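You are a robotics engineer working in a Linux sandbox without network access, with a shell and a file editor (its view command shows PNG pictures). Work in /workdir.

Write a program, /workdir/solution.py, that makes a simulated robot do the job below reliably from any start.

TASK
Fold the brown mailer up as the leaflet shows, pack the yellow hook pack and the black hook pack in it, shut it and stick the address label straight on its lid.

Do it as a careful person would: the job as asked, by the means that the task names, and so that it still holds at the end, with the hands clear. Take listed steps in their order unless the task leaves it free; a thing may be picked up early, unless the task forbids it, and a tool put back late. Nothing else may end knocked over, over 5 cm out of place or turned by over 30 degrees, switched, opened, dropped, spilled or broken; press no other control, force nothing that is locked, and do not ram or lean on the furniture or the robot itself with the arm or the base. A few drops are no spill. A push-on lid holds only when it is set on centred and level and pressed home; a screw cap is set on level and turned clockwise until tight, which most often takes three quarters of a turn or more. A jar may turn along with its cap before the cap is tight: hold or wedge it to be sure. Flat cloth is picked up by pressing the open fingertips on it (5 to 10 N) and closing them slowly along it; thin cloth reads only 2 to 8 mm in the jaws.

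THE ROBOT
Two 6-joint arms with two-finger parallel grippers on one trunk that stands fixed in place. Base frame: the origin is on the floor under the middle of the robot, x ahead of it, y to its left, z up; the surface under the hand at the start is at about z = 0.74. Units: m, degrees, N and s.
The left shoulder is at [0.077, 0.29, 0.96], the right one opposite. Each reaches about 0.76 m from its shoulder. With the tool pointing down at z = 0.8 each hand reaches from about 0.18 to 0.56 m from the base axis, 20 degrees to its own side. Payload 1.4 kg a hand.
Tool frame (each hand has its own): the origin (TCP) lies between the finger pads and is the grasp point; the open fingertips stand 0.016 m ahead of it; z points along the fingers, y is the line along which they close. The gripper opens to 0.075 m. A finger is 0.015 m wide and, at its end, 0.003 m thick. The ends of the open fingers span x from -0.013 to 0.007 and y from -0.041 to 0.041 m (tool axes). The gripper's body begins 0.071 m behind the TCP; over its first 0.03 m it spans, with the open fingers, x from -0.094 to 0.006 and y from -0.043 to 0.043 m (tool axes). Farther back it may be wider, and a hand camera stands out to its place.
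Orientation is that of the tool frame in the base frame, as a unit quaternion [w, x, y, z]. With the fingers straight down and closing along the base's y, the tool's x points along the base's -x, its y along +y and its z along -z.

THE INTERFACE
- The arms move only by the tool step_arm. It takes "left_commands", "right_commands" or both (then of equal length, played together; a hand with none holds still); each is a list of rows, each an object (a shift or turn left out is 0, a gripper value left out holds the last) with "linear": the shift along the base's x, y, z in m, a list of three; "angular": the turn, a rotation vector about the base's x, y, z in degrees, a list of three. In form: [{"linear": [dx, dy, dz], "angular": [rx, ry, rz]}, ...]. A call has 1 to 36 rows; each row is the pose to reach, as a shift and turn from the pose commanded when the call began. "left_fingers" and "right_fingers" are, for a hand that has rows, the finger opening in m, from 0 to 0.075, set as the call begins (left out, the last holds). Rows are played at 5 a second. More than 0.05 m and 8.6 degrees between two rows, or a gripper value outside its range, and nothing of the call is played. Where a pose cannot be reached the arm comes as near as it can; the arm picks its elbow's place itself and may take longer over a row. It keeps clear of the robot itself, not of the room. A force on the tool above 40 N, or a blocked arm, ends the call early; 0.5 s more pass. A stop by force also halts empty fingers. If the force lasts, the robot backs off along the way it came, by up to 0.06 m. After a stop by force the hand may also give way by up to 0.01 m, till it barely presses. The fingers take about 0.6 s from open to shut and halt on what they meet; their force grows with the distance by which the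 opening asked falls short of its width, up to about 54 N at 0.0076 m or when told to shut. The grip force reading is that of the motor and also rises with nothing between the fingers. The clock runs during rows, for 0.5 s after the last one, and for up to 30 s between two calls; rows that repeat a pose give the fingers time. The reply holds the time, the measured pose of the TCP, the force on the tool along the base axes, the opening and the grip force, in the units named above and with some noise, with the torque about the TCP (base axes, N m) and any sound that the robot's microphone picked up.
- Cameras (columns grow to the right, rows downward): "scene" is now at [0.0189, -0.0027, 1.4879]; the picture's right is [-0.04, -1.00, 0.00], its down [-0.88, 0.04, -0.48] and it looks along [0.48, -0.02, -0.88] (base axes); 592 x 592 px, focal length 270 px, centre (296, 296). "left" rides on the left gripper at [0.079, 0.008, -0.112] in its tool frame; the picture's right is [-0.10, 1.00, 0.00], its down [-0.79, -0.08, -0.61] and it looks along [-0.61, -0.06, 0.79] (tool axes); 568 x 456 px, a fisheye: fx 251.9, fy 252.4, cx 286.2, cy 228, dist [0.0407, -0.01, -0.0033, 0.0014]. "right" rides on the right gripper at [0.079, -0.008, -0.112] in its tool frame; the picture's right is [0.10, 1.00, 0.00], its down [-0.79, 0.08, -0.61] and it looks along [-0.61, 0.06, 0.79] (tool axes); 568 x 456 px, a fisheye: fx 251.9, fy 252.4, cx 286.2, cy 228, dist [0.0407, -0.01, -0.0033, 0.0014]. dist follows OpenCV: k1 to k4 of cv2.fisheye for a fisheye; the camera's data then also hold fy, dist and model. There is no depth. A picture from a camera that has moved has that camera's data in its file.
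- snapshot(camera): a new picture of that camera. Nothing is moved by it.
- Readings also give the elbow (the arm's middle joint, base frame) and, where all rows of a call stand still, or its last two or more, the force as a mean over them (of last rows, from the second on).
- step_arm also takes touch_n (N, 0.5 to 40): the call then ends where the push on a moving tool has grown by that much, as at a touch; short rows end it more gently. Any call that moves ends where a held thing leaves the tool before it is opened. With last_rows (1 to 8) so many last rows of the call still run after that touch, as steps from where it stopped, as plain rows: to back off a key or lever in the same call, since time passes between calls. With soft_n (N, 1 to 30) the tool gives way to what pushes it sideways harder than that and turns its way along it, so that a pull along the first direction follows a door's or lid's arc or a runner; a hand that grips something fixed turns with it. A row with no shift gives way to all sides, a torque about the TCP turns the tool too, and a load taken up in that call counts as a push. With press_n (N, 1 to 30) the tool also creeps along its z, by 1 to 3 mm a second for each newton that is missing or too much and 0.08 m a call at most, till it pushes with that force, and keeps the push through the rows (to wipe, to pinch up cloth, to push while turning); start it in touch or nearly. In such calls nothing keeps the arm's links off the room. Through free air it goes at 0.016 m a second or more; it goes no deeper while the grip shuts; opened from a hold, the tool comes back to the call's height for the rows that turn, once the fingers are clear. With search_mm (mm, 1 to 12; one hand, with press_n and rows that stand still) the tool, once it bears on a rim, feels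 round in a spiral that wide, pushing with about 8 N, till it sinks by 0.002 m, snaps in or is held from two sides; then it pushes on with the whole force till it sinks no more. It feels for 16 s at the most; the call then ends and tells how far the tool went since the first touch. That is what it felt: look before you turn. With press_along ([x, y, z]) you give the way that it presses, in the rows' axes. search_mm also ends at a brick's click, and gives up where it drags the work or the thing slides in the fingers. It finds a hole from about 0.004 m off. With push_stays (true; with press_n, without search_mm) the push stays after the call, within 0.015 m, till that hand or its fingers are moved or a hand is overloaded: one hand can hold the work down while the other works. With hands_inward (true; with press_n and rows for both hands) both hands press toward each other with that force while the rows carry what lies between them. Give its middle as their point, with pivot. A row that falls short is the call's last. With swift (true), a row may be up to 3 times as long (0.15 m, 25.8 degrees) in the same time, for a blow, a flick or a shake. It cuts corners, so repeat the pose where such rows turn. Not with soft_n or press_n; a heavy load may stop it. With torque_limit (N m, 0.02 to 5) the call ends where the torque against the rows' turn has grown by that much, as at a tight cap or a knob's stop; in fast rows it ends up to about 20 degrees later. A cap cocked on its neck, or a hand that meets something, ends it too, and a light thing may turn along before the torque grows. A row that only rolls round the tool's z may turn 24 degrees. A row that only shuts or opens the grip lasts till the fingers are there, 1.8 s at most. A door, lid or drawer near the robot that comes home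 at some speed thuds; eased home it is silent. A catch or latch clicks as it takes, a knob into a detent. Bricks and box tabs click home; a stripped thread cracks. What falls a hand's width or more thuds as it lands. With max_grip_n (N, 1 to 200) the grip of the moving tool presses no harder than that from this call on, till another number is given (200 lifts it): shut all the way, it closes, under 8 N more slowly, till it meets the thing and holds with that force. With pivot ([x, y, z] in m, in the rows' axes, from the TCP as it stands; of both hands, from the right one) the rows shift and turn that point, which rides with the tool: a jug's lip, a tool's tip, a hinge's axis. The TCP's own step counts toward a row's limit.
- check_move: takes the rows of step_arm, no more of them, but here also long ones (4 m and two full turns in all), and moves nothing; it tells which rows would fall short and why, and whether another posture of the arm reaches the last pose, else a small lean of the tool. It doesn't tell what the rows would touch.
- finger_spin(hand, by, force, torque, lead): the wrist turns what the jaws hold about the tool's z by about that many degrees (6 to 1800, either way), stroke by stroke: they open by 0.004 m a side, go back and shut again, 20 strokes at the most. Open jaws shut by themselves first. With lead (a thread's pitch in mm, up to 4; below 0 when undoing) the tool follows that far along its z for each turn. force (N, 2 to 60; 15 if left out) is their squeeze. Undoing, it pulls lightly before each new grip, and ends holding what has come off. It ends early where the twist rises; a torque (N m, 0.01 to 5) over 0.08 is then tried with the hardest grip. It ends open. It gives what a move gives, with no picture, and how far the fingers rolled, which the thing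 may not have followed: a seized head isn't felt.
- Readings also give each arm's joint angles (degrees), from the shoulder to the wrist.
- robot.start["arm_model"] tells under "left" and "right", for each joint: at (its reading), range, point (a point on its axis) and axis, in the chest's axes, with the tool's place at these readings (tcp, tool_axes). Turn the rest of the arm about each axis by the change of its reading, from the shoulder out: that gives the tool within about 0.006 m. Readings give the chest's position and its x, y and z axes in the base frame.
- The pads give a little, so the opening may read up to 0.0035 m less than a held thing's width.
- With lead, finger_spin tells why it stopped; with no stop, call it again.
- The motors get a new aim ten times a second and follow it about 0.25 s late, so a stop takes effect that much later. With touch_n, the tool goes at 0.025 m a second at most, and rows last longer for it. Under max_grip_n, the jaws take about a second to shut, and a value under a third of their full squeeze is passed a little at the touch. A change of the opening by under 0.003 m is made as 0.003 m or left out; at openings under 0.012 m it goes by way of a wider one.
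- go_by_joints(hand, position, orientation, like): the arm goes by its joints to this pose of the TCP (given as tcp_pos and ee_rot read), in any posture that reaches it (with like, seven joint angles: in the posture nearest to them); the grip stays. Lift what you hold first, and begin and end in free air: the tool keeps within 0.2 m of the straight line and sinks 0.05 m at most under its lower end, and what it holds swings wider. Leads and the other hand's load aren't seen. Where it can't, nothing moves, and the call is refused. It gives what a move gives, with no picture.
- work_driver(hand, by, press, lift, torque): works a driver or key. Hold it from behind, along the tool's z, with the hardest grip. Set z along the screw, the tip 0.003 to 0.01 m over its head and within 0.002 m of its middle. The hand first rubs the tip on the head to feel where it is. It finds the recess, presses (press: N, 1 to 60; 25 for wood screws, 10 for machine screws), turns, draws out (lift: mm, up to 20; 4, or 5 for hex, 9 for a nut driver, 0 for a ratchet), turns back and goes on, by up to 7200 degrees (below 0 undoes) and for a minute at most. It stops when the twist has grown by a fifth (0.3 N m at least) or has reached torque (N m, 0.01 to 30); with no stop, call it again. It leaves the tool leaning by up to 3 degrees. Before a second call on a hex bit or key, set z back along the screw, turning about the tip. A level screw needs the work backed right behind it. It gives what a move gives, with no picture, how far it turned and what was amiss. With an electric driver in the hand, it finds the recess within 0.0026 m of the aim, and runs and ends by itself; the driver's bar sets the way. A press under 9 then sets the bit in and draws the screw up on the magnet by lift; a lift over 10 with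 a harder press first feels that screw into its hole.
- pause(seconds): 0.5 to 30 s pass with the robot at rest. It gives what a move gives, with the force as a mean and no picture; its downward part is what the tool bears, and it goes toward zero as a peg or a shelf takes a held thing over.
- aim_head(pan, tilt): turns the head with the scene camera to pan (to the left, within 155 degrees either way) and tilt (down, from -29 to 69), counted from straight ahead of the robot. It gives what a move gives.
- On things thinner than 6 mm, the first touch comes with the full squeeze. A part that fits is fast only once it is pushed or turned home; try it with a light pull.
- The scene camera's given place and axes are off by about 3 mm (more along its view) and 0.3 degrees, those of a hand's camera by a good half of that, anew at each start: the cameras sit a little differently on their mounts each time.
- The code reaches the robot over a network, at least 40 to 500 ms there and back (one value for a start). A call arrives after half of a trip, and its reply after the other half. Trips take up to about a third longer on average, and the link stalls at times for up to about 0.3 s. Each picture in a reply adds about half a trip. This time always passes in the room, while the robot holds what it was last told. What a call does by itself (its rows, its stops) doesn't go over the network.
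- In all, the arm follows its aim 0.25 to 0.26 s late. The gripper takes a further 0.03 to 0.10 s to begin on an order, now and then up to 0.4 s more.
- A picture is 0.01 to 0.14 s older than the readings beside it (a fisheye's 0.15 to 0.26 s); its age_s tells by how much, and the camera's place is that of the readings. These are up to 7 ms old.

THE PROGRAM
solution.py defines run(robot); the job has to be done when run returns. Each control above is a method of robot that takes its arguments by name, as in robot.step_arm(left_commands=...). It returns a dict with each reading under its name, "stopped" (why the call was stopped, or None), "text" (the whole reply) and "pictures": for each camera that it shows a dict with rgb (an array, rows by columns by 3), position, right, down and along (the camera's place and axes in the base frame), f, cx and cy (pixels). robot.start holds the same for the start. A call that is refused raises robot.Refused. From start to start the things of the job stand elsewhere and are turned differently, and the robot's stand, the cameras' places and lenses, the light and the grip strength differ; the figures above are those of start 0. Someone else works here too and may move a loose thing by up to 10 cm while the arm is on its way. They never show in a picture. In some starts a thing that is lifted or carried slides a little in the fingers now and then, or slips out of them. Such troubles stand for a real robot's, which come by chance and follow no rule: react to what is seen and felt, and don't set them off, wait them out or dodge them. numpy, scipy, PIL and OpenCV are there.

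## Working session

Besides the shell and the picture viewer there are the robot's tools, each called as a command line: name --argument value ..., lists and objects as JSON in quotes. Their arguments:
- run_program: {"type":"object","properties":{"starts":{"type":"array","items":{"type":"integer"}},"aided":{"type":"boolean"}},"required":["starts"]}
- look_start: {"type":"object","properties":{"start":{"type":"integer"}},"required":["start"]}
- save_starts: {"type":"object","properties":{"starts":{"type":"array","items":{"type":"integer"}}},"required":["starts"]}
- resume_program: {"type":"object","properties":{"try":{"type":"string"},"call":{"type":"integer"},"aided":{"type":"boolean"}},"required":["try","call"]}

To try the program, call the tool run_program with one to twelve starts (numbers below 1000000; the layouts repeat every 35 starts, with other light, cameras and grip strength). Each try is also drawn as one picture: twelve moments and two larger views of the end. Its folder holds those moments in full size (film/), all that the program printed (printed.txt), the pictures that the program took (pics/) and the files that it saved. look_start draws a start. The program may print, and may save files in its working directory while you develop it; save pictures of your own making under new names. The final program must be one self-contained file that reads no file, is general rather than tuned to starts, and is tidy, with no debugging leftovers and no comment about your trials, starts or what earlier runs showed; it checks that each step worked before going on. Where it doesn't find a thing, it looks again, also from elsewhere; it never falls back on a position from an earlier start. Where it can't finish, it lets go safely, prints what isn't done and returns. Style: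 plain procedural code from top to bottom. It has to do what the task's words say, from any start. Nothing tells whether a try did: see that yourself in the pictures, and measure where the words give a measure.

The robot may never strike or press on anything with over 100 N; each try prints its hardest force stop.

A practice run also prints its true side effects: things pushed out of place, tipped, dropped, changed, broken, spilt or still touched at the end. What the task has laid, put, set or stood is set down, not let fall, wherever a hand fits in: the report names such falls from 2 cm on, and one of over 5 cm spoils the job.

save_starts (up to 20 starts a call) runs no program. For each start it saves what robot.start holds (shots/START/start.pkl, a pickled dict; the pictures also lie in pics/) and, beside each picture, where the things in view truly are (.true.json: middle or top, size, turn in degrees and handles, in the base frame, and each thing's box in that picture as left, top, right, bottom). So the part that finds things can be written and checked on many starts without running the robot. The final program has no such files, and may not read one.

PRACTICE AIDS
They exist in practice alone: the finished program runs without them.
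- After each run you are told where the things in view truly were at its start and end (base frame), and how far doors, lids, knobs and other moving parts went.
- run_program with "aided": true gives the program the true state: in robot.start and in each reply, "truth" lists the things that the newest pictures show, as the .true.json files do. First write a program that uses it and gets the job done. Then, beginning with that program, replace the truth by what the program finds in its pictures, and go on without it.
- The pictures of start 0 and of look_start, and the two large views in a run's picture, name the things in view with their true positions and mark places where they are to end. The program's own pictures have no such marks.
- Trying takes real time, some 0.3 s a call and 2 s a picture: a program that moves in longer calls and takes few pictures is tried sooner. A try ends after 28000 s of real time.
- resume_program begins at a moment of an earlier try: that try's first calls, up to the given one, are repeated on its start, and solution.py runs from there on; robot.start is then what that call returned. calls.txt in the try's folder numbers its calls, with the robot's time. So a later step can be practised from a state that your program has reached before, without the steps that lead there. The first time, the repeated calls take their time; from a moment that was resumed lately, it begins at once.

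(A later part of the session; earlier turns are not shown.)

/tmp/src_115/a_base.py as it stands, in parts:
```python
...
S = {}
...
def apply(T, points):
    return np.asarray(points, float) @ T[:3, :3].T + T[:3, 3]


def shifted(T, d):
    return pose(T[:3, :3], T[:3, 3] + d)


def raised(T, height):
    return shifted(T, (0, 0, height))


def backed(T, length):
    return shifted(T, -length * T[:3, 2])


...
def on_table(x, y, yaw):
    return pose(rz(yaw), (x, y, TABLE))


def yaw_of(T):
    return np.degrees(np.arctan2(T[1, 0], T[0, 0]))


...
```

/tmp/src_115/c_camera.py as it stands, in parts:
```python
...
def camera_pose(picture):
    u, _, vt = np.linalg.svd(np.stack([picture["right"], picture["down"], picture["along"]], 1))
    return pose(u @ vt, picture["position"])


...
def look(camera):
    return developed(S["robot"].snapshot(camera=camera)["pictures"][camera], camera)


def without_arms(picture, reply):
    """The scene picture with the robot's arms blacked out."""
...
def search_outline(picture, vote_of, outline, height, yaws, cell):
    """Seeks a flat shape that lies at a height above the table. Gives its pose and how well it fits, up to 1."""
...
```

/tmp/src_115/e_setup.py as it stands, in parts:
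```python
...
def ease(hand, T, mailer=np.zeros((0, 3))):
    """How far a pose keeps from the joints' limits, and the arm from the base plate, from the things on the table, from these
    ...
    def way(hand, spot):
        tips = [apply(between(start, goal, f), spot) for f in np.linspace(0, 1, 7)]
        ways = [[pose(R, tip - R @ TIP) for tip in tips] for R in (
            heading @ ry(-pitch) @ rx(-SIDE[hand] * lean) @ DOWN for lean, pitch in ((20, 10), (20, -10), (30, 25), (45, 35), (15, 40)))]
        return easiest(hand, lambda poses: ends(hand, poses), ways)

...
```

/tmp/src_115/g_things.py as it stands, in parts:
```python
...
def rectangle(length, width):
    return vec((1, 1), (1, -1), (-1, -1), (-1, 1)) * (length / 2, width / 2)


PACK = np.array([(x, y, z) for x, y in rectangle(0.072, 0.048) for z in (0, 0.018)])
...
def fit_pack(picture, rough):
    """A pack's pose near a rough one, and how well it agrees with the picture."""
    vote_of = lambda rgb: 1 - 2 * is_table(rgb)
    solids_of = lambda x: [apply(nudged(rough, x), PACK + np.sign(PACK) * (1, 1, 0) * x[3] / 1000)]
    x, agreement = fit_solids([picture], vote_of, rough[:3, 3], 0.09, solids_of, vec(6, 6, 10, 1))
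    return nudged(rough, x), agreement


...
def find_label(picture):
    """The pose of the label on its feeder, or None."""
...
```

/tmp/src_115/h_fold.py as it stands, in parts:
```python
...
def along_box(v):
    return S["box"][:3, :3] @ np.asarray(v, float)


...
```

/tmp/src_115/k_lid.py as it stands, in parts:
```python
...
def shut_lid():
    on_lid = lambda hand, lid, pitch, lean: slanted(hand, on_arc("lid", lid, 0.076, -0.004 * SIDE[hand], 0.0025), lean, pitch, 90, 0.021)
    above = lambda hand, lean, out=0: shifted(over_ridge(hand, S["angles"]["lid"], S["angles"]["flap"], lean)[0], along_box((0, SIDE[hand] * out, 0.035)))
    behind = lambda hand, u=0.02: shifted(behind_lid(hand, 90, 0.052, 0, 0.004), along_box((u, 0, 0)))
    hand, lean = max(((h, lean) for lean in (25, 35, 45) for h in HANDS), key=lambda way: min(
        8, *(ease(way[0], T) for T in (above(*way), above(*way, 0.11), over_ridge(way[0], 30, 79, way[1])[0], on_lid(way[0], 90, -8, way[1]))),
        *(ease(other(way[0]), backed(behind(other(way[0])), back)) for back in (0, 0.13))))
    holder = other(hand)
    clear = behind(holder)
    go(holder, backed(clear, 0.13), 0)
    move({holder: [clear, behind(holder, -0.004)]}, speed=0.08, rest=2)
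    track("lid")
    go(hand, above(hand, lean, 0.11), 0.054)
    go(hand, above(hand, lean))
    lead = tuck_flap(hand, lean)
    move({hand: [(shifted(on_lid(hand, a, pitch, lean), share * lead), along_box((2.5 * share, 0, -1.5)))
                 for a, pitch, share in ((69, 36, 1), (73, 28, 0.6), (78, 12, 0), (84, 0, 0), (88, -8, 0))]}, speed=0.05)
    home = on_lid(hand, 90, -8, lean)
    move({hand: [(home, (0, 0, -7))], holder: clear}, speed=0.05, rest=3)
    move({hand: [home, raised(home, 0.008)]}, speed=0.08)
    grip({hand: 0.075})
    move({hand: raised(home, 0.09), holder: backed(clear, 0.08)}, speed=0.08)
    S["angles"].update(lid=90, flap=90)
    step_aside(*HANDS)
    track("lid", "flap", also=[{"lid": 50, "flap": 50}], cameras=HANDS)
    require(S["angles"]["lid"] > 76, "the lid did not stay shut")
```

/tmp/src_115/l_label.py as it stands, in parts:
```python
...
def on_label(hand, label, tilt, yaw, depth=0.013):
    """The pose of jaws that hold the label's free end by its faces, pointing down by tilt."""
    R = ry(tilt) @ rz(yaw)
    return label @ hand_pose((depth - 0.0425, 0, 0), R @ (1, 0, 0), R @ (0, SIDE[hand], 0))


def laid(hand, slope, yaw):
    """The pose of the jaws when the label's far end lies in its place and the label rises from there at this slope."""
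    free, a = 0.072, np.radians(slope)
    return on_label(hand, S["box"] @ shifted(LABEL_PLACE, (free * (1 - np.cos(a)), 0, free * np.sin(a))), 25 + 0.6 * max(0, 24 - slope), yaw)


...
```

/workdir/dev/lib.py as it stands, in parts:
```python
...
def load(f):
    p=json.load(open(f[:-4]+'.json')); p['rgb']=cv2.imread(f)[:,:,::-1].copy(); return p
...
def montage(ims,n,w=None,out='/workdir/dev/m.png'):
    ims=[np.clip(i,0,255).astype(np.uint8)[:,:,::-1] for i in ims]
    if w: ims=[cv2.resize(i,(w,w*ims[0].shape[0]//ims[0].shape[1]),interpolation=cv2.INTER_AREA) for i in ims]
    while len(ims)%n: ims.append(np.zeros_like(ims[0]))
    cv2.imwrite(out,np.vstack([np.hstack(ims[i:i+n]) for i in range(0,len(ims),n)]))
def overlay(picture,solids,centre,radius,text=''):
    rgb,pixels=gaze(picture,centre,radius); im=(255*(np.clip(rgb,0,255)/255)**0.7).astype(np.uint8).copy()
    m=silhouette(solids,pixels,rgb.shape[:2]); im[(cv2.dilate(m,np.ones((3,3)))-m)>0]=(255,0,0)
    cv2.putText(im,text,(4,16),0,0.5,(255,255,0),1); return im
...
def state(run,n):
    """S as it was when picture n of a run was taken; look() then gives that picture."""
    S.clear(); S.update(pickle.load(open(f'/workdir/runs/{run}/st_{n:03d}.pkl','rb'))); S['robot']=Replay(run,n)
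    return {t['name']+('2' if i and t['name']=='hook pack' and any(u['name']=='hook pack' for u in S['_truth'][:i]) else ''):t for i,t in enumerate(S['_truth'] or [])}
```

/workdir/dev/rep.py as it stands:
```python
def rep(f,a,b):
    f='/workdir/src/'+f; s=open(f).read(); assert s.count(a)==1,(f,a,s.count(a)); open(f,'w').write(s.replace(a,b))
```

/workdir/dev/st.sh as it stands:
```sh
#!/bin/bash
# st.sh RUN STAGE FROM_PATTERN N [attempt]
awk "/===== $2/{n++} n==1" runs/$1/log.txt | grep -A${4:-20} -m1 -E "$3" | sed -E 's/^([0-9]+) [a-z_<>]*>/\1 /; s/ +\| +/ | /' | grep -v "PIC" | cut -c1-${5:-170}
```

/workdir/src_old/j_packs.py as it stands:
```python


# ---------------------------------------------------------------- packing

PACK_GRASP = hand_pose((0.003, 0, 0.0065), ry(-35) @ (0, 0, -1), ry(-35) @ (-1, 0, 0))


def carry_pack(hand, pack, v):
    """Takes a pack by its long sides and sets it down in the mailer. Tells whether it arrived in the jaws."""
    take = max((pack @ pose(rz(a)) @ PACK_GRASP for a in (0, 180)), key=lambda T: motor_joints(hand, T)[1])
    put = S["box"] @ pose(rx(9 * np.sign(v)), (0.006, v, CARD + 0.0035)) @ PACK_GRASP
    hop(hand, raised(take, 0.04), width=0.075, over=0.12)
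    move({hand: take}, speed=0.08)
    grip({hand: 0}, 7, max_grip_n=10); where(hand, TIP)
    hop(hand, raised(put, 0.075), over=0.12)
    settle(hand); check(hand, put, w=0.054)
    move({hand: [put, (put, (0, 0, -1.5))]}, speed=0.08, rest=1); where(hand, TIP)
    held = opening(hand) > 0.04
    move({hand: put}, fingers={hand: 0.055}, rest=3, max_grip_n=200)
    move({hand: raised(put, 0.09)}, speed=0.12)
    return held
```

```bash
cd /workdir; python3 - <<'E'
exec(open('dev/rep.py').read())
rep('k_lid.py','''for back in (0, 0.13))))
''','''for back in (0, 0.13))) - max(0, way[1] - 35))
''')
E
dev/st.sh 115_start30 stick_label "." 25 150; cat src/g_things.py; dev/st.sh 115_start33 put_in_pack_black "." 40 150
```

```text
===== stick_label t=708 F=89 Lid=91 lo=90 lt=85 li=94 ro=90 rt=90 ri=89
373 travel L(-85,363,440)d(-5,0,-2)F(1,2,1)w75.1 R(-129,-276,440)d(-1,2,3)F(1,-0,-2)w0.0 | 
   track 0.96  at [423.  -36.2] 4
376 travel L(-87,363,440)d(-5,0,-2)F(0,1,-1)w75.1 R(-129,-276,440)d(-1,2,3)F(1,2,-1)w0.0 | 
FAILED Failed('the right arm cannot reach its pose') 
378 clear_hands L(-92,363,437)d(-4,1,2)F(0,-3,-1)w75.1 | 
379 grip L(-92,363,437)d(-4,1,2)F(0,-1,1)w75.1 | 
380 clear_hands L(-92,363,437)d(-4,1,2)F(0,-1,1)w75.1 | 
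381 travel L(-87,363,440)d(0,1,-5)F(-1,2,-4)w75.1 | 
382 clear_hands R(-130,-274,443)d(3,1,-0)F(-0,-0,-0)w0.0 | 
383 grip R(-130,-274,443)d(3,1,-0)F(0,1,-3)w20.0 | 
384 clear_hands R(-130,-274,443)d(3,1,-0)F(-0,1,-2)w20.0 | 
385 travel R(-129,-276,440)d(2,1,0)F(0,1,3)w20.0 | 
386 travel L(-87,363,440)d(0,1,-5)F(-2,2,-3)w75.1 R(-129,-276,440)d(2,1,0)F(-0,2,2)w20.0 | 
   track 0.96  lid 92/-999 at [422.4 -36.2] 4
388 travel L(-86,363,440)d(0,1,-5)F(-1,1,-2)w75.1 R(-129,-276,440)d(2,1,0)F(-0,1,1)w20.0 | 
   track 0.96  at [422.4 -36.3] 4
391 travel L(-86,363,440)d(0,1,-5)F(-0,1,-3)w75.1 R(-129,-276,440)d(2,1,0)F(0,2,2)w20.0 | 
FAILED Failed('the right arm cannot reach its pose') 


# ---------------------------------------------------------------- the table, the packs and the label
# A pack's frame: origin on the table under its middle, x along it.
# The label's frame: origin in its middle, x along it toward the end that lies on the feeder.

def rectangle(length, width):
    return vec((1, 1), (1, -1), (-1, -1), (-1, 1)) * (length / 2, width / 2)


PACK = np.array([(x, y, z) for x, y in rectangle(0.072, 0.048) for z in (0, 0.018)])
LABEL = np.c_[rectangle(0.085, 0.06), np.zeros(4)]
FEEDER_TOP = 0.075


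def find_table(pictures):
    """Finds the table top's middle and turn, with x leading away from the robot, and half its depth and width."""
    cell, top = 0.005, S["table colour"]
    xs, ys = np.arange(-0.3, 1.5, cell), np.arange(-0.9, 1.3, cell)
    rgb = np.max([plan_view(picture, on_table(0, 0, 0), xs, ys) for picture in pictures], 0)
    mask = (np.abs(rgb / (rgb.sum(-1, keepdims=True) + 1) - top / top.sum()).max(-1) < 0.025) & (rgb.sum(-1) > 0.62 * top.sum())
    mask = cv2.morphologyEx(mask.astype(np.uint8), cv2.MORPH_OPEN, np.ones((7, 7)))
    near = np.hypot(xs[:, None] - S["box"][0, 3], ys - S["box"][1, 3]) < 0.4
    _, parts, stats, _ = cv2.connectedComponentsWithStats(mask)
    cells = np.argwhere(np.isin(parts, parts[near & (mask > 0)]) & (stats[parts, 4] * cell ** 2 > 0.01))
    require(len(cells), "the table is not in sight")
    (i, j), size, yaw = cv2.minAreaRect(cells)
    x, y, yaw = xs[0] + i * cell, ys[0] + j * cell, yaw + 90 * (size[0] > size[1])
    S["table"] = on_table(x, y, yaw + 180 * (rz(yaw)[:2, 0] @ (x, y) < 0))
    S["table size"] = np.sort(size) * cell / 2


def is_dark(rgb):
    table = rgb[is_table(rgb) > 0.9]
    level = np.median(table.sum(-1)) if len(table) > 100 else 280
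    return (1 - is_table(rgb)) * ramp(rgb.sum(-1) / level, 0.8, 0.6), level


def white_vote(rgb):
    """1 on white paper, also between the bars of its print, and -1 elsewhere."""
    bright = rgb.sum(-1) / max(np.percentile(rgb.sum(-1), 99), 2 * is_dark(rgb)[1])
    white = (1 - is_table(rgb)) * ramp(np.abs(warmth(rgb)), 0.09, 0.05) * ramp(bright, 0.5, 0.76)
    return 2 * cv2.morphologyEx(white.astype(np.float32), cv2.MORPH_CLOSE, np.ones((5, 5))) - 1


def yellow_vote(rgb):
    return 2 * cv2.morphologyEx(is_yellow(rgb).astype(np.float32), cv2.MORPH_CLOSE, np.ones((7, 7))) - 1


def black_vote(rgb):
    black = (1 - is_table(rgb)) * ramp(warmth(rgb), 0.07, 0.04)
    return 2 * cv2.morphologyEx(black.astype(np.float32), cv2.MORPH_OPEN, np.ones((4, 4))) - 1


def printed_vote(rgb):
    """As black_vote, but only near white print, of which the robot's dark parts have none."""
    dark, level = is_dark(rgb)
    near = lambda mask: cv2.dilate(mask.astype(np.float32), np.ones((19, 19)))
    vote = black_vote(rgb)
    return np.minimum(vote, 1.3 * near(np.maximum(vote, 0) * ramp(rgb.sum(-1) / level, 0.9, 1.2)) * near(dark) - 0.3)


def fit_pack(picture, rough):
    """A pack's pose near a rough one, and how well it agrees with the picture."""
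    vote_of = lambda rgb: 1 - 2 * is_table(rgb)
    solids_of = lambda x: [apply(nudged(rough, x), PACK + np.sign(PACK) * (1, 1, 0) * x[3] / 1000)]
    x, agreement = fit_solids([picture], vote_of, rough[:3, 3], 0.09, solids_of, vec(6, 6, 10, 1))
    return nudged(rough, x), agreement


def find_pack(colour, picture):
    """The pose of a pack that lies free on the table, or None."""
    rough, seen = search_outline(picture, yellow_vote if colour == "yellow" else printed_vote,
                                 rectangle(0.076, 0.052), 0.01, range(0, 180, 10), 0.003)
    pack, agreement = fit_pack(picture, rough)
    return pack if seen > 0.55 and agreement > 0.6 else None


def fit_label(picture, rough, free_height=0.01):
    """The label's pose near a rough one, and how well it agrees with the picture."""
    placed = lambda x: raised(nudged(rough, x), x[3] / 1000)
    x, agreement = fit_solids([picture], white_vote, rough[:3, 3], 0.09, lambda x: [apply(placed(x), LABEL)], vec(5, 5, 4, free_height))
    return placed(x), agreement


def find_label(picture):
    """The pose of the label on its feeder, or None."""
    rough, seen = search_outline(picture, white_vote, LABEL[:, :2], FEEDER_TOP, range(0, 180, 6), 0.003)
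    label, agreement = fit_label(picture, raised(rough, FEEDER_TOP))
    dark = is_dark(plan_view(picture, label, np.linspace(-0.12, 0.12, 81), np.linspace(-0.1, 0.1, 67)))[0]
    if dark[:20, 18:49].mean() > dark[-20:, 18:49].mean():
        label = label @ pose(rz(180))
    return label if seen > 0.6 and agreement > 0.55 else None
===== put_in_pack_black t=489 Lid=-1 T=1 lfe=90 lo=90 lt=94 li=86 lw=12
241 travel L(-64,217,440)d(-0,2,-5)F(0,-1,-2)w54.8 R(-118,-421,440)d(-2,2,-0)F(0,-1,-0)w0.0 | box-4,-1,+0
   track 0.94 box-4,-1,-0 lid 0/-1 at [394.3 109.8] 5
244 travel L(-63,217,440)d(-0,2,-5)F(-1,-1,-2)w54.8 R(-119,-421,440)d(-2,2,-0)F(-0,1,-1)w0.0 | box-4,-1,-0
247 travel L(-63,217,440)d(-0,2,-5)F(-0,-0,-2)w54.8 R(-119,-421,440)d(-2,2,-0)F(-0,-0,-2)w0.0 | box-4,-1,-0
248 travel L(-87,219,244)d(-2,2,-2)F(-1,1,2)w74.9 | box-4,-1,-0
251 travel L(171,160,97)d(-5,3,-1)F(-2,0,0)w74.9 | box-4,-1,-0
253 take_pack L(172,158,7)d(-4,3,-1)F(0,1,2)w74.9 | box-4,-1,-0
254 grip L(172,158,7)d(-4,3,-2)F(-0,-1,2)w0.0 | box-4,-1,-0
FAILED Failed('the black pack was not caught') F=90 B=89 Lid=-1 T=1 lfe=90 lbe=90 rbe=90 lo=90 lt=94 li=86 lw=12
255 clear_hands L(168,161,5)d(-2,1,-1)F(-1,-1,0)w0.0 | box-4,-1,-0
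256 grip L(168,161,5)d(-3,1,-2)F(-0,-1,2)w20.1 | box-4,-1,-0
257 clear_hands L(136,166,43)d(0,0,-0)F(4,-0,-2)w20.1 | box-4,-1,-0
258 clear_hands L(136,166,100)d(-1,2,-3)F(-0,-0,-4)w20.1 | box-4,-1,-0
259 travel L(-63,217,440)d(-3,3,-2)F(-0,-2,-5)w20.1 | box-4,-1,-0
260 clear_hands R(-121,-419,440)d(-0,1,-0)F(-1,0,-2)w0.0 | box-4,-1,-0
261 grip R(-121,-419,440)d(-0,1,-0)F(1,-1,-1)w20.1 | box-4,-1,-0
262 clear_hands R(-121,-419,440)d(-0,1,-0)F(1,-2,1)w20.1 | box-4,-1,-0
263 travel R(-119,-421,440)d(-0,1,-2)F(-0,3,-1)w20.1 | box-4,-1,-0
264 travel L(-63,217,440)d(-3,3,-2)F(1,-2,-2)w20.1 R(-119,-421,440)d(-0,0,-2)F(1,2,-1)w20.1 | box-4,-1,-0
   track 0.94 box-5,-1,+0 lid 0/-1 at [394.4 109.7] 5
266 travel L(-64,217,440)d(-3,4,-1)F(-2,-1,-3)w20.1 R(-119,-421,440)d(-0,0,-2)F(-0,2,-1)w20.1 | box-5,-1,+0
   track 0.94 box-4,-1,-0 lid 0/-1 at [394.2 109. ] 5
269 travel L(-63,217,440)d(-3,4,-1)F(-1,-1,-2)w20.1 R(-119,-420,440)d(-0,0,-2)F(0,2,0)w20.1 | box-4,-1,-0
272 travel L(-63,217,440)d(-3,4,-1)F(-0,-1,-1)w20.1 R(-119,-420,440)d(0,0,-2)F(-1,1,-1)w20.1 | box-4,-1,-0
273 travel L(-87,219,244)d(-3,3,-4)F(0,0,2)w74.9 | box-4,-1,-0
276 travel L(-63,217,440)d(-6,3,1)F(-0,-2,2)w74.9 R(-119,-420,440)d(-0,0,-2)F(-0,3,-0)w20.1 | box-4,-1,-0
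```

```bash
cd /workdir; cat src/j_packs.py
```

```text
# ---------------------------------------------------------------- packing

PACKING_PITCH = 41
PACK_VOTES = {"yellow": yellow_vote, "black": black_vote}


def seek(what, find, hand):
    """Looks for a thing with the scene camera and a hand's camera, from one lookout after the other."""
    lookouts = [swung(hand, pose(DOWN, (x, SIDE[hand] * y, 1)), yaw_of(S["table"])) for x, y in ((0.29, 0.32), (0.42, 0.26), (0.42, 0.38), (0.25, 0.2))]
    for lookout in [None] + [T for T in lookouts if ease(hand, T, mailer_edges()) > 0]:
        park(*HANDS)
        if lookout is not None:
            go_round(hand, lookout, 0.075)
        for camera in ("scene", hand):
            found = find(without_arms(look(camera), S["reply"]) if camera == "scene" else look(camera))
            if found is not None:
                return found
    raise Failed(f"the {what} was not found")


def packed():
    """For each pack that lies in the mailer, how far it lies left of the middle."""
    park(*HANDS)
    if track("lid") < 0.7:
        find_mailer()
    picture, floor, found = look("scene"), raised(S["box"], CARD), {}
    starts = [vec(*x) for x in itertools.product((-16, 0, 16), range(-48, 49, 16), range(0, 180, 45))]
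    for colour, vote_of in PACK_VOTES.items():
        x, agreement = fit_solids([picture], vote_of, floor[:3, 3], 0.12, lambda x: [apply(nudged(floor, x), PACK)], vec(6, 6, 10), starts)
        if agreement > 0.25 and abs(x[0]) < 35 and abs(x[1]) < 60:
            found[colour] = x[1] / 1000
    return found


def on_pack(pitch, yaw=0):
    """The pose, in a pack's frame, of jaws that hold it by its long sides."""
    return pose(rz(yaw)) @ hand_pose((0.003, 0, 0.0065), ry(-pitch) @ (0, 0, -1), ry(-pitch) @ (-1, 0, 0))


def room_to_take(hand, T, mailer):
    return min(8, *(ease(hand, U, mailer) for U in (T, raised(T, 0.09))))


def pack_grasp(hand, pack, packing=False):
    """Of the ways to take a pack, for packing it or only for moving it, the one with most room, in the pack's frame; and that room."""
    ways = [(0, PACKING_PITCH)] if packing else itertools.product((0, 0.015, -0.015), (0, 15, 30, 41, -15, -25))
    mailer, grasps = mailer_edges(), [pose(p=(off, 0, 0)) @ on_pack(pitch, yaw) for off, pitch in ways for yaw in (0, 180)]
    return max(((grasp, room_to_take(hand, pack @ grasp, mailer)) for grasp in grasps), key=lambda way: way[1])


def take_pack(hand, colour, pack, grasp):
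    """Looks at a pack from close by and grips it."""
    go_round(hand, raised(pack @ grasp, 0.09), 0.075)
    seen, agreement = fit_pack(look(hand), pack)
    require(agreement > 0.6 and distance(seen, pack) < 0.02, f"the {colour} pack is no longer where it was")
    move({hand: [raised(seen @ grasp, 0.04), seen @ grasp]}, speed=0.08)
    grip({hand: 0}, 7, max_grip_n=10)
    require(0.042 < opening(hand) < 0.053, f"the {colour} pack was not caught")
    S["carried"] = seen @ grasp


def put_down(hand, T, width):
    move({hand: [raised(T, 0.06), T, (T, (0, 0, -1.5))]}, speed=0.08, rest=1)
    move({hand: T}, fingers={hand: width}, rest=3, max_grip_n=200)
    del S["carried"]


def room_to_lay(place, others, mailer):
    """How far a pack at this place keeps from the table's edges, the mailer and the other packs, in steps of 2 mm."""
    return 500 * min(on_table_by(place[:3, 3]) - 0.06, np.linalg.norm((mailer - place[:3, 3])[:, :2], axis=1).min() - 0.06,
                     *(distance(place, T) - 0.095 for T in others))


def turn_pack(hand, colour, pack, others):
    """Takes a pack from above and sets it down so that the hand can take it at the pitch needed for packing."""
    grasp, mailer = pack_grasp(hand, pack)[0], mailer_edges()
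    places = [shifted(pack, (dx, dy, 0)) @ pose(rz(yaw)) for dx in (0, -0.07, 0.07, -0.14) for dy in (0, 0.07, -0.07) for yaw in range(0, 360, 30)]
    place = max(places, key=lambda place: min(room_to_lay(place, others, mailer) + 6, room_to_take(hand, place @ grasp, mailer),
                                              pack_grasp(hand, place, packing=True)[1]) - 10 * distance(place, pack))
    take_pack(hand, colour, pack, grasp)
    move({hand: raised(S["carried"], 0.09)})
    go_round(hand, raised(place @ grasp, 0.09))
    put_down(hand, raised(place @ grasp, 0.002), 0.075)
    move({hand: raised(place @ grasp, 0.12)})


def draw_pack(hand, pack, others):
    """Hooks the shut fingertips over the far edge of a pack and draws it to where it can be taken."""
    mailer, toward = mailer_edges(), np.degrees(np.arctan2(pack[1, 3] - 0.3 * SIDE[hand], pack[0, 3] - 0.06))

    def hook(heading, roll):
        R = rz(heading) @ ry(-45) @ rz(-SIDE[hand] * roll)
        edge = 1 / np.max(np.abs(rz(heading)[:, 0] @ pack[:3, :2]) / PACK[:, :2].max(0))
        return hand_pose(pack[:3, 3] + rz(heading) @ (edge + 0.015, 0, 0.009), R @ (0, 0, -1), R @ (-1, 0, 0))

    def merit(way):
        T, pull = way
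        rooms = [room_to_take(hand, T, mailer) + 4, room_to_take(hand, shifted(T, pull), mailer),
                 pack_grasp(hand, shifted(pack, pull))[1] - 3, *(room_to_lay(shifted(pack, f * pull), others, mailer) + 5 for f in (0.5, 1))]
        return np.dot(np.minimum(np.array(rooms) - 5, 0), (4, 4, 1, 0.5, 1)) - 10 * np.linalg.norm(pull)

    T, pull = max(((hook(toward + a, roll), rz(toward + a) @ (-length, 0, 0))
                   for a in range(-60, 61, 15) for roll in (90, 45, -90) for length in (0.07, 0.12, 0.17)), key=merit)
    require(room_to_take(hand, T, mailer) > -4, "a pack is out of reach")
    go_round(hand, raised(T, 0.09), 0)
    move({hand: [T, (T, (0, 0, -1.5)), (shifted(T, pull), vec(0, 0, -1.5) + unit(pull)), raised(shifted(T, 0.95 * pull), 0.09)]}, speed=0.07)


def ready_pack(hand, colour):
    """Finds a pack and, if need be, draws it closer and turns it. Gives its pose and the grasp for packing it."""
    for moves_left in range(4, -1, -1):
        pack = seek(colour + " pack", lambda picture: find_pack(colour, picture), hand)
        grasp, room = pack_grasp(hand, pack, packing=True)
        if room > 0:
            return pack, grasp
        require(moves_left, f"the {colour} pack could not be laid ready")
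        park(*HANDS)
        picture = without_arms(look("scene"), S["reply"])
        others = [T for T in (find_pack(c, picture) for c in PACK_VOTES if c != colour) if T is not None]
        if pack_grasp(hand, pack)[1] > 0:
            turn_pack(hand, colour, pack, others)
        else:
            draw_pack(hand, pack, others)


def carry_in(colour, v):
    """Takes a pack by its long sides and sets it down in the mailer, this far left of the middle."""
    hand = "left"
    take_pack(hand, colour, *ready_pack(hand, colour))
    put = S["box"] @ pose(rx(9 * np.sign(v)), (0.002, v, CARD + 0.0035)) @ on_pack(PACKING_PITCH)
    before = shifted(put, along_box((-0.035, 0, 0.1)))
    move({hand: raised(S["carried"], 0.09)})
    go_round(hand, before)
    require(opening(hand) > 0.04, f"the {colour} pack slipped out of the fingers")
    move({hand: raised(put, 0.09)})
    put_down(hand, put, 0.055)
    move({hand: [raised(put, 0.05), before]}, speed=0.12)


def put_in_pack(colour):
    inside = packed()
    if colour not in inside:
        carry_in(colour, 0.032 if sum(inside.values()) < 0 else -0.032)
        require(colour in packed(), f"the {colour} pack is not in the mailer")
```

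```bash
cd /workdir; ls runs/115_start33/pics | sort -n | grep png | awk -F_ '$1>270' | tr '\n' ' '; grep PIC runs/115_start33/log.txt | awk '$1>=240 && $1<285' | tr '\n' ';'; cat > /tmp/t.py <<'E'
exec(open('/workdir/dev/lib.py').read())
for n in (250,252,275):
    try:
        d=pickle.load(open(f'runs/115_start33/st_{n:03d}.pkl','rb')); print(n,[(t['name'],t['centre'],t['yaw']) for t in d['_truth'] if 'pack' in t['name']])
    except Exception as e: print(e)
E
python3 /tmp/t.py; sed -n 1,60p dev/lib.py
```

```text
272_scene.png 273_scene.png 275_scene.png 276_scene.png 278_scene.png 279_left.png 282_scene.png 283_left.png 285_left.png 298_scene.png 300_scene.png 301_scene.png 303_scene.png 304_left.png 307_scene.png 308_left.png 311_scene.png 312_left.png 315_scene.png 316_left.png 326_scene.png 328_scene.png 329_scene.png 331_scene.png 332_left.png 335_scene.png 336_left.png 339_scene.png 340_left.png 343_scene.png 344_left.png 354_scene.png 356_scene.png 357_scene.png 359_scene.png 360_left.png 363_scene.png 364_left.png 367_scene.png 368_left.png 371_scene.png 372_left.png 240 put_in_pack>packed PIC scene;242 track>track PIC scene;243 put_in_pack>packed PIC scene;245 ready_pack>seek PIC scene;246 ready_pack>seek PIC left;249 ready_pack>seek PIC scene;250 ready_pack>seek PIC left;252 carry_in>take_pack PIC left;265 track>track PIC scene;267 track>track PIC scene;268 put_in_pack>packed PIC scene;270 ready_pack>seek PIC scene;271 ready_pack>seek PIC left;274 ready_pack>seek PIC scene;275 ready_pack>seek PIC left;278 ready_pack>seek PIC scene;279 ready_pack>seek PIC left;282 ready_pack>seek PIC scene;283 ready_pack>seek PIC left;250 [('hook pack', [0.397, 0.08, 0.752], 5.0), ('hook pack', [0.549, 0.283, 0.749], -3.0)]
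252 [('hook pack', [0.397, 0.08, 0.752], 5.0), ('hook pack', [0.549, 0.283, 0.749], -3.0)]
275 [('hook pack', [0.397, 0.08, 0.752], 5.0), ('hook pack', [0.539, 0.186, 0.749], -4.0)]
import sys,glob,pickle,time,json
exec(''.join(open(f).read() for f in sorted(glob.glob('/workdir/src/[a-y]_*.py'))))
np.set_printoptions(precision=1, suppress=True, linewidth=200)
def load(f):
    p=json.load(open(f[:-4]+'.json')); p['rgb']=cv2.imread(f)[:,:,::-1].copy(); return p
class Fake:
    def __init__(s,n): s.start=pickle.load(open(f'/workdir/shots/{n}/start.pkl','rb')); s.pic=s.start['pictures']
    def snapshot(s,camera): return {'pictures':s.pic}
def fake(n):
    S.clear(); r=Fake(n); begin(r); balance_scene_camera(); S['table']=on_table(0.5,0.15,0); S['table size']=vec(.4,.65); S['angles']={n:0. for n in PANELS}; return r
def montage(ims,n,w=None,out='/workdir/dev/m.png'):
    ims=[np.clip(i,0,255).astype(np.uint8)[:,:,::-1] for i in ims]
    if w: ims=[cv2.resize(i,(w,w*ims[0].shape[0]//ims[0].shape[1]),interpolation=cv2.INTER_AREA) for i in ims]
    while len(ims)%n: ims.append(np.zeros_like(ims[0]))
    cv2.imwrite(out,np.vstack([np.hstack(ims[i:i+n]) for i in range(0,len(ims),n)]))
def overlay(picture,solids,centre,radius,text=''):
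    rgb,pixels=gaze(picture,centre,radius); im=(255*(np.clip(rgb,0,255)/255)**0.7).astype(np.uint8).copy()
    m=silhouette(solids,pixels,rgb.shape[:2]); im[(cv2.dilate(m,np.ones((3,3)))-m)>0]=(255,0,0)
    cv2.putText(im,text,(4,16),0,0.5,(255,255,0),1); return im
def box_solids():
    pl=placings(); return [apply(S['box']@pl[n],c) for n,(_,_,c) in PANELS.items()]

class Replay:
    def __init__(s,run,n):
        s.run=run; k=sorted(glob.glob(f'/workdir/runs/{run}/st_*.pkl')).index(f'/workdir/runs/{run}/st_{n:03d}.pkl')
        num=lambda f:int(f.split('/')[-1].split('_')[0]); L=sorted(glob.glob(f'/workdir/runs/{run}/pics/*.png'),key=num); s.f=L[len(L)-len(glob.glob(f'/workdir/runs/{run}/st_*.pkl')):][k]
    def snapshot(s,camera): return {'pictures':{camera:load(s.f)}}
def state(run,n):
    """S as it was when picture n of a run was taken; look() then gives that picture."""
    S.clear(); S.update(pickle.load(open(f'/workdir/runs/{run}/st_{n:03d}.pkl','rb'))); S['robot']=Replay(run,n)
    return {t['name']+('2' if i and t['name']=='hook pack' and any(u['name']=='hook pack' for u in S['_truth'][:i]) else ''):t for i,t in enumerate(S['_truth'] or [])}
```

```bash
cd /workdir; cat > /tmp/t.py <<'E'
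exec(open('/workdir/dev/lib.py').read())
ims=[]
for n in (270,271,275,279,283,250):
    t=state('115_start33',n); cam='scene' if n==270 else 'left'; p=look(cam); 
    P=on_table(0.539,0.186,-4) if n!=250 else on_table(.549,.283,-3)
    rough,seen=search_outline(p,printed_vote,rectangle(0.076,0.052),0.01,range(0,180,10),0.003)
    pk,a=fit_pack(p,rough); print(n,rough[:2,3]*1000,seen,a,fit_pack(p,P)[1], camera_pose(p)[:3,3]*1000)
    ims.append(cv2.resize(overlay(p,[apply(P,PACK)],P[:3,3],0.25,str(n)),(400,400)))
montage(ims,3)
E
python3 /tmp/t.py; grep -n "def search_outline" -A28 src/*.py | cut -d- -f3-; grep -n "def ease" -A28 src/*.py | cut -d- -f3-
```

```text
270 [805.  79.] 0.5061068534851074 0.7115097159940209 0.18728247577838397 [  18.2    2.5 1487.2]
271 [805. 229.] 0.5616385340690613 0.05581465322701971 0.2776952776952777 [ 154.5  333.  1190.5]
275 [805. 223.] 0.603516697883606 0.061420345489443376 0.23239655708804313 [ 205.   333.2 1110.4]
279 [544. 190.] 0.7605986595153809 0.29369224588188025 0.29858118759852864 [ 335.   271.5 1108.5]
283 [673. 214.] 0.5462130308151245 0.053972274998240796 0.21259521218715996 [ 167.5  211.1 1110.3]
250 [550. 286.] 0.7390840649604797 0.6642586859305125 0.6623600344530577 [ 205.2  332.6 1111.5]
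src/c_camera.py:127:def search_outline(picture, vote_of, outline, height, yaws, cell):
    """Seeks a flat shape that lies at a height above the table. Gives its pose and how well it fits, up to 1."""
    xs, ys = [np.arange(-size - 0.02, size + 0.02, cell) for size in S["table size"]]
    rgb = plan_view(picture, raised(S["table"], height), xs, ys)
    half = int(np.linalg.norm(outline, axis=1).max() / cell) + 5
    vote = np.pad(vote_of(rgb) * is_seen(rgb), half).astype(np.float32)
    best, best_pose = -np.inf, None
    for yaw in yaws:
        shape = np.zeros((2 * half + 1, 2 * half + 1), np.uint8)
        corners = (outline @ rz(yaw)[:2, :2].T)[:, ::-1] / cell + half
        cv2.fillPoly(shape, [np.round(corners * 16).astype(np.int32)], 1, shift=4)
        rim = cv2.dilate(shape, np.ones((9, 9), np.uint8)) - shape
        weights = (shape / shape.sum() - rim / rim.sum()).astype(np.float32) / 2
        _, score, _, (j, i) = cv2.minMaxLoc(cv2.matchTemplate(vote, weights, cv2.TM_CCORR))
        if score > best:
            best, best_pose = score, S["table"] @ pose(rz(yaw), (xs[i], ys[j], 0))
    return best_pose, best


def gaze(picture, centre, radius, size=400):
    """The part of a picture around a point, as a pinhole camera sees it, and the function that projects into it."""
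    eye = picture["pose"][:3, 3]
    frame = pose(facing(centre - eye, picture["pose"][:3, 0]), eye)
    f = size / 2 * max(0.7, np.linalg.norm(centre - eye) / radius)
    steps = (np.arange(size) - size / 2) / f
    rays = np.stack(np.broadcast_arrays(steps[None, :], steps[:, None], 1.0), -1)

    def pixels(points):
        c = (points - eye) @ frame[:3, :3]
src/e_setup.py:5:def ease(hand, T, mailer=np.zeros((0, 3))):
    """How far a pose keeps from the joints' limits, and the arm from the base plate, from the things on the table, from these
    points of the mailer and from the table's left end, where a wall may stand; in degrees, or steps of 2 mm. Below 0 it is not to be had."""
    read, margin = motor_joints(hand, T)
    q = joints_for(hand, T)[0]
    (centres, radii), (thought, _) = arm_balls(hand, q), arm_balls(hand, read)
    x, y, _ = (apply(inv(S["table"]), centres[4:]) + np.r_[S["table size"] * (1, -1), 0]).T
    wall = np.minimum(-y, np.hypot((x - 0.04).clip(0), (-0.09 - y).clip(0))) - np.r_[0.098, radii[5:] + 0.018]
    centres, radii = np.vstack([apply(T, OPEN_JAWS), centres[10:]]), np.r_[0.028, 0.028, radii[10:]]
    thought = np.vstack([apply(arm_frames(hand, read)[4], OPEN_JAWS), thought[10:]])
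    plate = (np.stack([centres, thought]) * (1, SIDE[hand], 1) - PLATE).max(2) - np.r_[0.04, 0.04, 0.8 * radii[2:]]
    things, card = gaps(centres[:-2], S["obstacles"]) - radii[:-2], gaps(centres, mailer) - radii
    return min(margin, 500 * min(plate.min(), wall.min(), things.min(), card.min()))


def gaps(centres, tops):
    """For each centre, its distance from the nearest of the posts that reach from the table up to these tops."""
    offsets = centres[:, None] - tops
    offsets[..., 2] = offsets[..., 2].clip(0)
    return np.linalg.norm(offsets, axis=2).min(1, initial=1)


def on_table_by(points):
    """How far the points all keep inside the table's edges."""
    return np.min(S["table size"] - np.abs(apply(inv(S["table"]), points)[..., :2]))


SIGHT_POSTURES = ((0, 0.04, 0.13, 0, 0, 0), (-0.08, 0.1, 0.08, -30, -25, 0), (-0.04, -0.05, 0.07, 70, 0, -25), (0.08, 0, 0.07, 90, -10, 20),
                  (0.1, 0.06, 0.08, 0, -30, 20), (0.06, 0.1, 0.07, -80, -10, -20), (-0.06, 0.06, 0.06, -60, 10, 20), (0, 0.06, 0.1, 20, 10, -15))
```

View /workdir/dev/m.png

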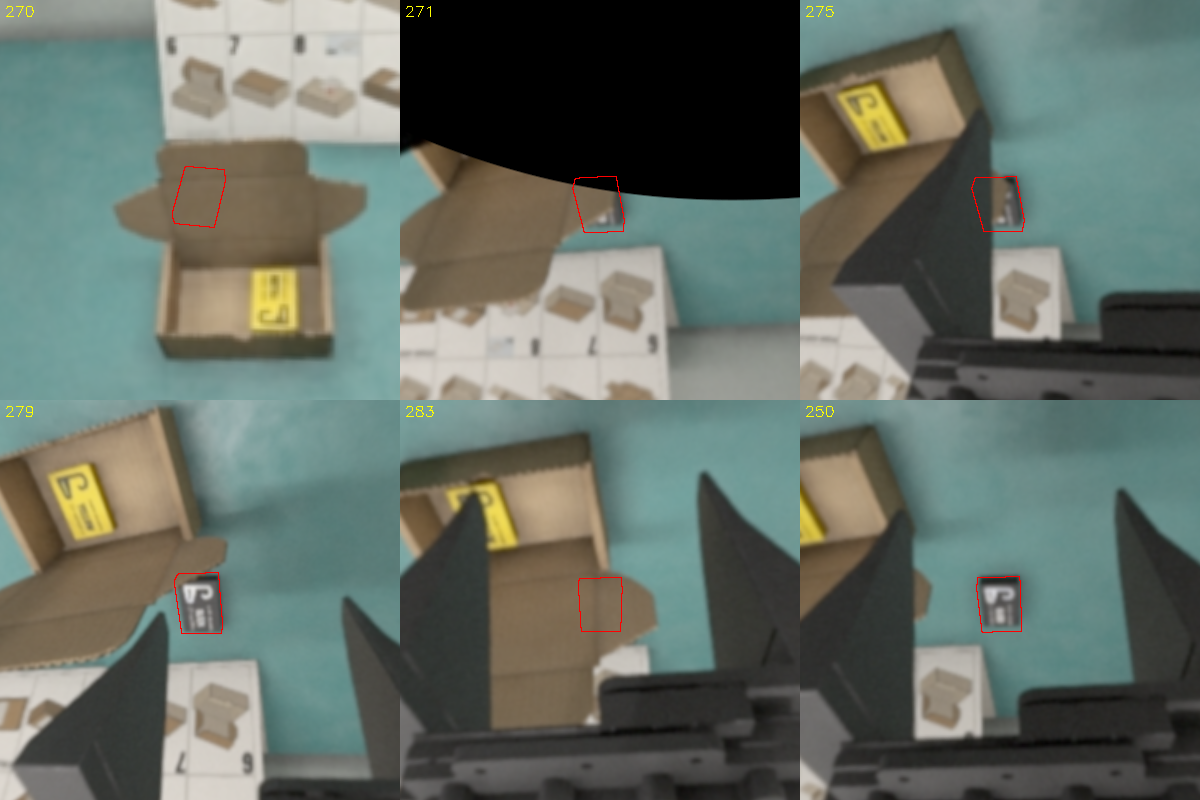

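```bash
cd /workdir; grep -n "def is_table" -B3 -A45 src/c_camera.py | cut -d- -f2- | head -70; grep -n "def choose_place" -B22 -A30 src/e_setup.py | cut -d- -f2-; cat > /tmp/t.py <<'E'
exec(open('/workdir/dev/lib.py').read())
t=state('115_start30',377); p=without_arms(look('scene'),S['reply']); label=find_label(p); print(label[:3,3]*1000,yaw_of(label),S['label'][:3,3]*1000,yaw_of(S['label']),t.get('address label'))
hand='right'
for tl in (11,15,20,25,35,45):
  for y in (-40,-20,0,20,40):
    way=(tl,y); print(way,[round(e) for e in (ease(hand, on_label(hand, label, *way)), ease(hand, raised(backed(on_label(hand, label, *way), 0.04), 0.06)),ease(hand, shifted(laid(hand, 8, way[1]), along_box((-0.025, 0, 0.011)))), ease(hand, laid(hand, 8, way[1])),ease(hand, laid(hand, 31, way[1])))],end=' ')
  print()
E
python3 /tmp/t.py
```

```text
    return np.clip((value - start) / (end - start), 0, 1)


75:def is_table(rgb):
    return np.minimum(ramp(redness(rgb), -0.025, -0.065), ramp(warmth(rgb), -0.01, -0.05))


def is_yellow(rgb):
    return ramp((np.minimum(rgb[..., 0], rgb[..., 1]) - rgb[..., 2]) / (rgb.sum(-1) + 30), 0.135, 0.175)


def is_card(rgb):
    return ramp(warmth(rgb), 0.025, 0.065) * (1 - is_yellow(rgb))


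def is_paper(rgb):
    return ramp(rgb.sum(-1) / S["table colour"].sum(), 1.15, 1.45) * ramp(warmth(rgb), 0.075, 0.05)


def card_vote(rgb):
    """1 on card, -1 on what can only lie behind it, and about 0 on the hands, which may hide it."""
    card = is_card(rgb)
    return card - 0.85 * is_table(rgb) - 0.15 * (1 - card)


def mailer_vote(rgb):
    """The same for standing card, which may have the leaflet behind it."""
    paper = is_paper(rgb)
    return card_vote(rgb) * (1 - paper) - paper


def balance_scene_camera():
    """Finds the scene camera's colour cast from the robot's grey base plate."""
    plate = plan_view(look("scene"), pose(p=(0, 0, PLATE[2])), np.linspace(0.06, 0.14, 9), np.linspace(-0.2, 0.2, 41))
    grey = np.mean(plate[plate.sum(-1) < 1.2 * np.median(plate.sum(-1))], 0)
    gain = S["gain"]["scene"] / grey
    S["gain"]["scene"] = gain / gain.mean()


def table_colour(picture):
    """The colour of the table top around the blank."""
    rgb = plan_view(picture, S["box"], np.arange(-0.1, 0.28, 0.005), np.arange(-0.22, 0.22, 0.005))
    top = rgb[(redness(rgb) < -0.06) & (warmth(rgb) < -0.03)]
    require(len(top) > 100, "the table top is not in sight")
    return np.median(top, 0)


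def balance_hand_camera(hand):
    """Makes a hand's camera see the table top in the colour that the scene camera sees."""
FEET = vec((-56, 45, 0), (-56, -45, 0), (-45, 85, 0), (-45, -85, 0)) / 1000
WIDE_FEET = vec((-55, 90, 0), (-55, -90, 0), (-40, -135, 0)) / 1000
FRONT_POSES = [("left", (-32, 88, -65), 19, -5, -2), ("left", (48, 40, 93), 40, 0, 0), ("right", (-90, -97, 26), 42, 0, 0),
               ("right", (-70, -102, 38), 42, -40, 0), ("right", (-88, -28, 14), 25, 8, 90)]
TAKING_POSES = [("right", (-70, -36, 31), 33, 24, 90)]
LID_POSES = [("left", (27, 83, 110), 75, 76, 5), ("left", (45, 89, 112), 72, 75, 10), ("left", (164, 89, 55), 66, 4, 8)]
BACK_POSES = [("left", (-127, 101, -8), 22, -7, 45), ("left", (155, 150, 51), 62, 20, 0, 16), ("left", (83, 150, 90), 62, 0, 0),
              ("right", (-53, -202, -65), 31, -9, 93), ("right", (-12, -172, 3), 42, 0, 90, 30)]
SIDE_POSES = [("left", (-68, 121, 36), 50, 15, 90), ("left", (-30, 235, 27), 35, 15, 0), ("left", (-4, 100, -15), -2, 42, 4),
              ("left", (60, 130, 33), 49, 50, 92), ("left", (80, 170, 42), 49, 46, 95),
              ("left", (89, 150, 79), 62, 0, 0), ("right", (89, -150, 79), 62, 0, 0), ("right", (104, -150, 71), 62, 10, 0),
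              ("right", (104, -58, 71), 62, 10, 0), ("right", (-78, -42, 30), 35, 2, 90)]
PACKING_POSES = [("left", (-30, 31, 103), -7, 41, 6), ("left", (5, -31, 73), 7, 41, -6), ("left", (5, 31, 63), -7, 41, 6)]
CLOSING_POSES = [("left", (32, -20, 80), 22, 0, 90), ("right", (56, -49, 233), 35, 0, 90), ("right", (83, -105, 115), 62, 0, 0),
                 ("right", (83, 10, 54), 62, 0, 0), ("left", (51, 115, 226), 25, 0, 90)]
WING_POSES = [("left", (75, 147, 144), 60, 0, 90)]


def mirrored(poses):
    return [(other(hand), (u, -v, z), *slant) for hand, (u, v, z), *slant in poses]


170:def choose_place(poses, depth=0.15, feet=FEET, left=0.24):
    """The mailer's pose at which the hands reach these poses most easily, while the room around it, so far behind and left of
    its middle, is free and its feet are on the table; also how bad that pose still is."""
    room = np.minimum(ROOM, (depth, left))
    poses = [(hand, [inv(S["box"]) @ slanted(hand, vec(*tip) / 1000, lean, pitch, roll, yaw=yaw) for yaw in (0, *yaws)])
             for hand, tip, lean, pitch, roll, *yaws in poses]

    def badness(x):
        box = on_table(x[0] / 100, x[1] / 100, 2 * x[2])
        shortfalls = np.array([max(ease(hand, box @ T) for T in choices) for hand, choices in poses])
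        intrusion = depths(room, apply(inv(box), S["obstacles"])).clip(0)
        return (np.sum(np.exp(np.minimum(-shortfalls / 5, 1)) + (-shortfalls).clip(5) - 5) + (intrusion.max(initial=0) / 0.012) ** 2
                + np.sum((intrusion / 0.04) ** 2) + (min(0, on_table_by(apply(box, feet))) / 0.003) ** 2 + (x[2] / 25) ** 2
                + 0.3 * distance(box, S["box"]))

    starts = sorted((vec(*x) for x in itertools.product((34, 38, 42), range(-12, 29, 8), (-6, 0, 6))), key=badness)[:3]
    fits = [minimize(badness, x, method="Nelder-Mead", options=dict(initial_simplex=x + 2 * np.eye(4, 3), xatol=0.2, fatol=0.02)) for x in starts]
    best = min(fits, key=lambda fit: fit.fun)
    return on_table(best.x[0] / 100, best.x[1] / 100, 2 * best.x[2]), best.fun


def lifting_place(hand):
    """The place at which a hand best lifts the front wall by the ear on its side."""
    poses = FRONT_POSES if hand == "right" else mirrored(FRONT_POSES)
    return choose_place(poses + TAKING_POSES, 0.3, np.vstack([WIDE_FEET, (-0.095, SIDE[hand] * 0.15, 0)]))


def make_ready():
    """Slides the blank to where the arms can work on it, and calibrates them on it there. Gives the hand that is to lift it."""
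    locate_blank()
    places = {hand: lifting_place(hand) for hand in HANDS}
[ 653.5 -326.   815. ] 161.3313370049717 [ 653.4 -326.   815. ] 161.33065014399202 {'name': 'address label', 'centre': [0.657, -0.324, 0.815], 'size': [0.06, 0.085, 0.0], 'yaw': -108.0, 'tilt': 0, 'foot_top_z': [0.814, 0.816]}
(11, -40) [-239, -266, 18, 21, 17] (11, -20) [-292, -329, 16, 25, 22] (11, 0) [-331, -375, 12, 20, 20] (11, 20) [-353, -397, 11, 21, 19] (11, 40) [-353, -394, 10, 11, 0] 
(15, -40) [-233, -261, 18, 21, 17] (15, -20) [-285, -323, 16, 25, 22] (15, 0) [-324, -368, 12, 20, 20] (15, 20) [-345, -390, 11, 21, 19] (15, 40) [-346, -388, 10, 11, 0] 
(20, -40) [-226, -254, 18, 21, 17] (20, -20) [-276, -314, 16, 25, 22] (20, 0) [-313, -358, 12, 20, 20] (20, 20) [-335, -381, 11, 21, 19] (20, 40) [-337, -380, 10, 11, 0] 
(25, -40) [-217, -246, 18, 21, 17] (25, -20) [-265, -304, 16, 25, 22] (25, 0) [-301, -346, 12, 20, 20] (25, 20) [-323, -369, 11, 21, 19] (25, 40) [-327, -370, 10, 11, 0] 
(35, -40) [-197, -226, 18, 21, 17] (35, -20) [-239, -278, 16, 25, 22] (35, 0) [-273, -318, 12, 20, 20] (35, 20) [-295, -341, 11, 21, 19] (35, 40) [-302, -345, 10, 11, 0] 
(45, -40) [-174, -202, 18, 21, 17] (45, -20) [-210, -247, 16, 25, 22] (45, 0) [-240, -284, 12, 20, 20] (45, 20) [-262, -308, 11, 21, 19] (45, 40) [-273, -316, 10, 11, 0] 
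```

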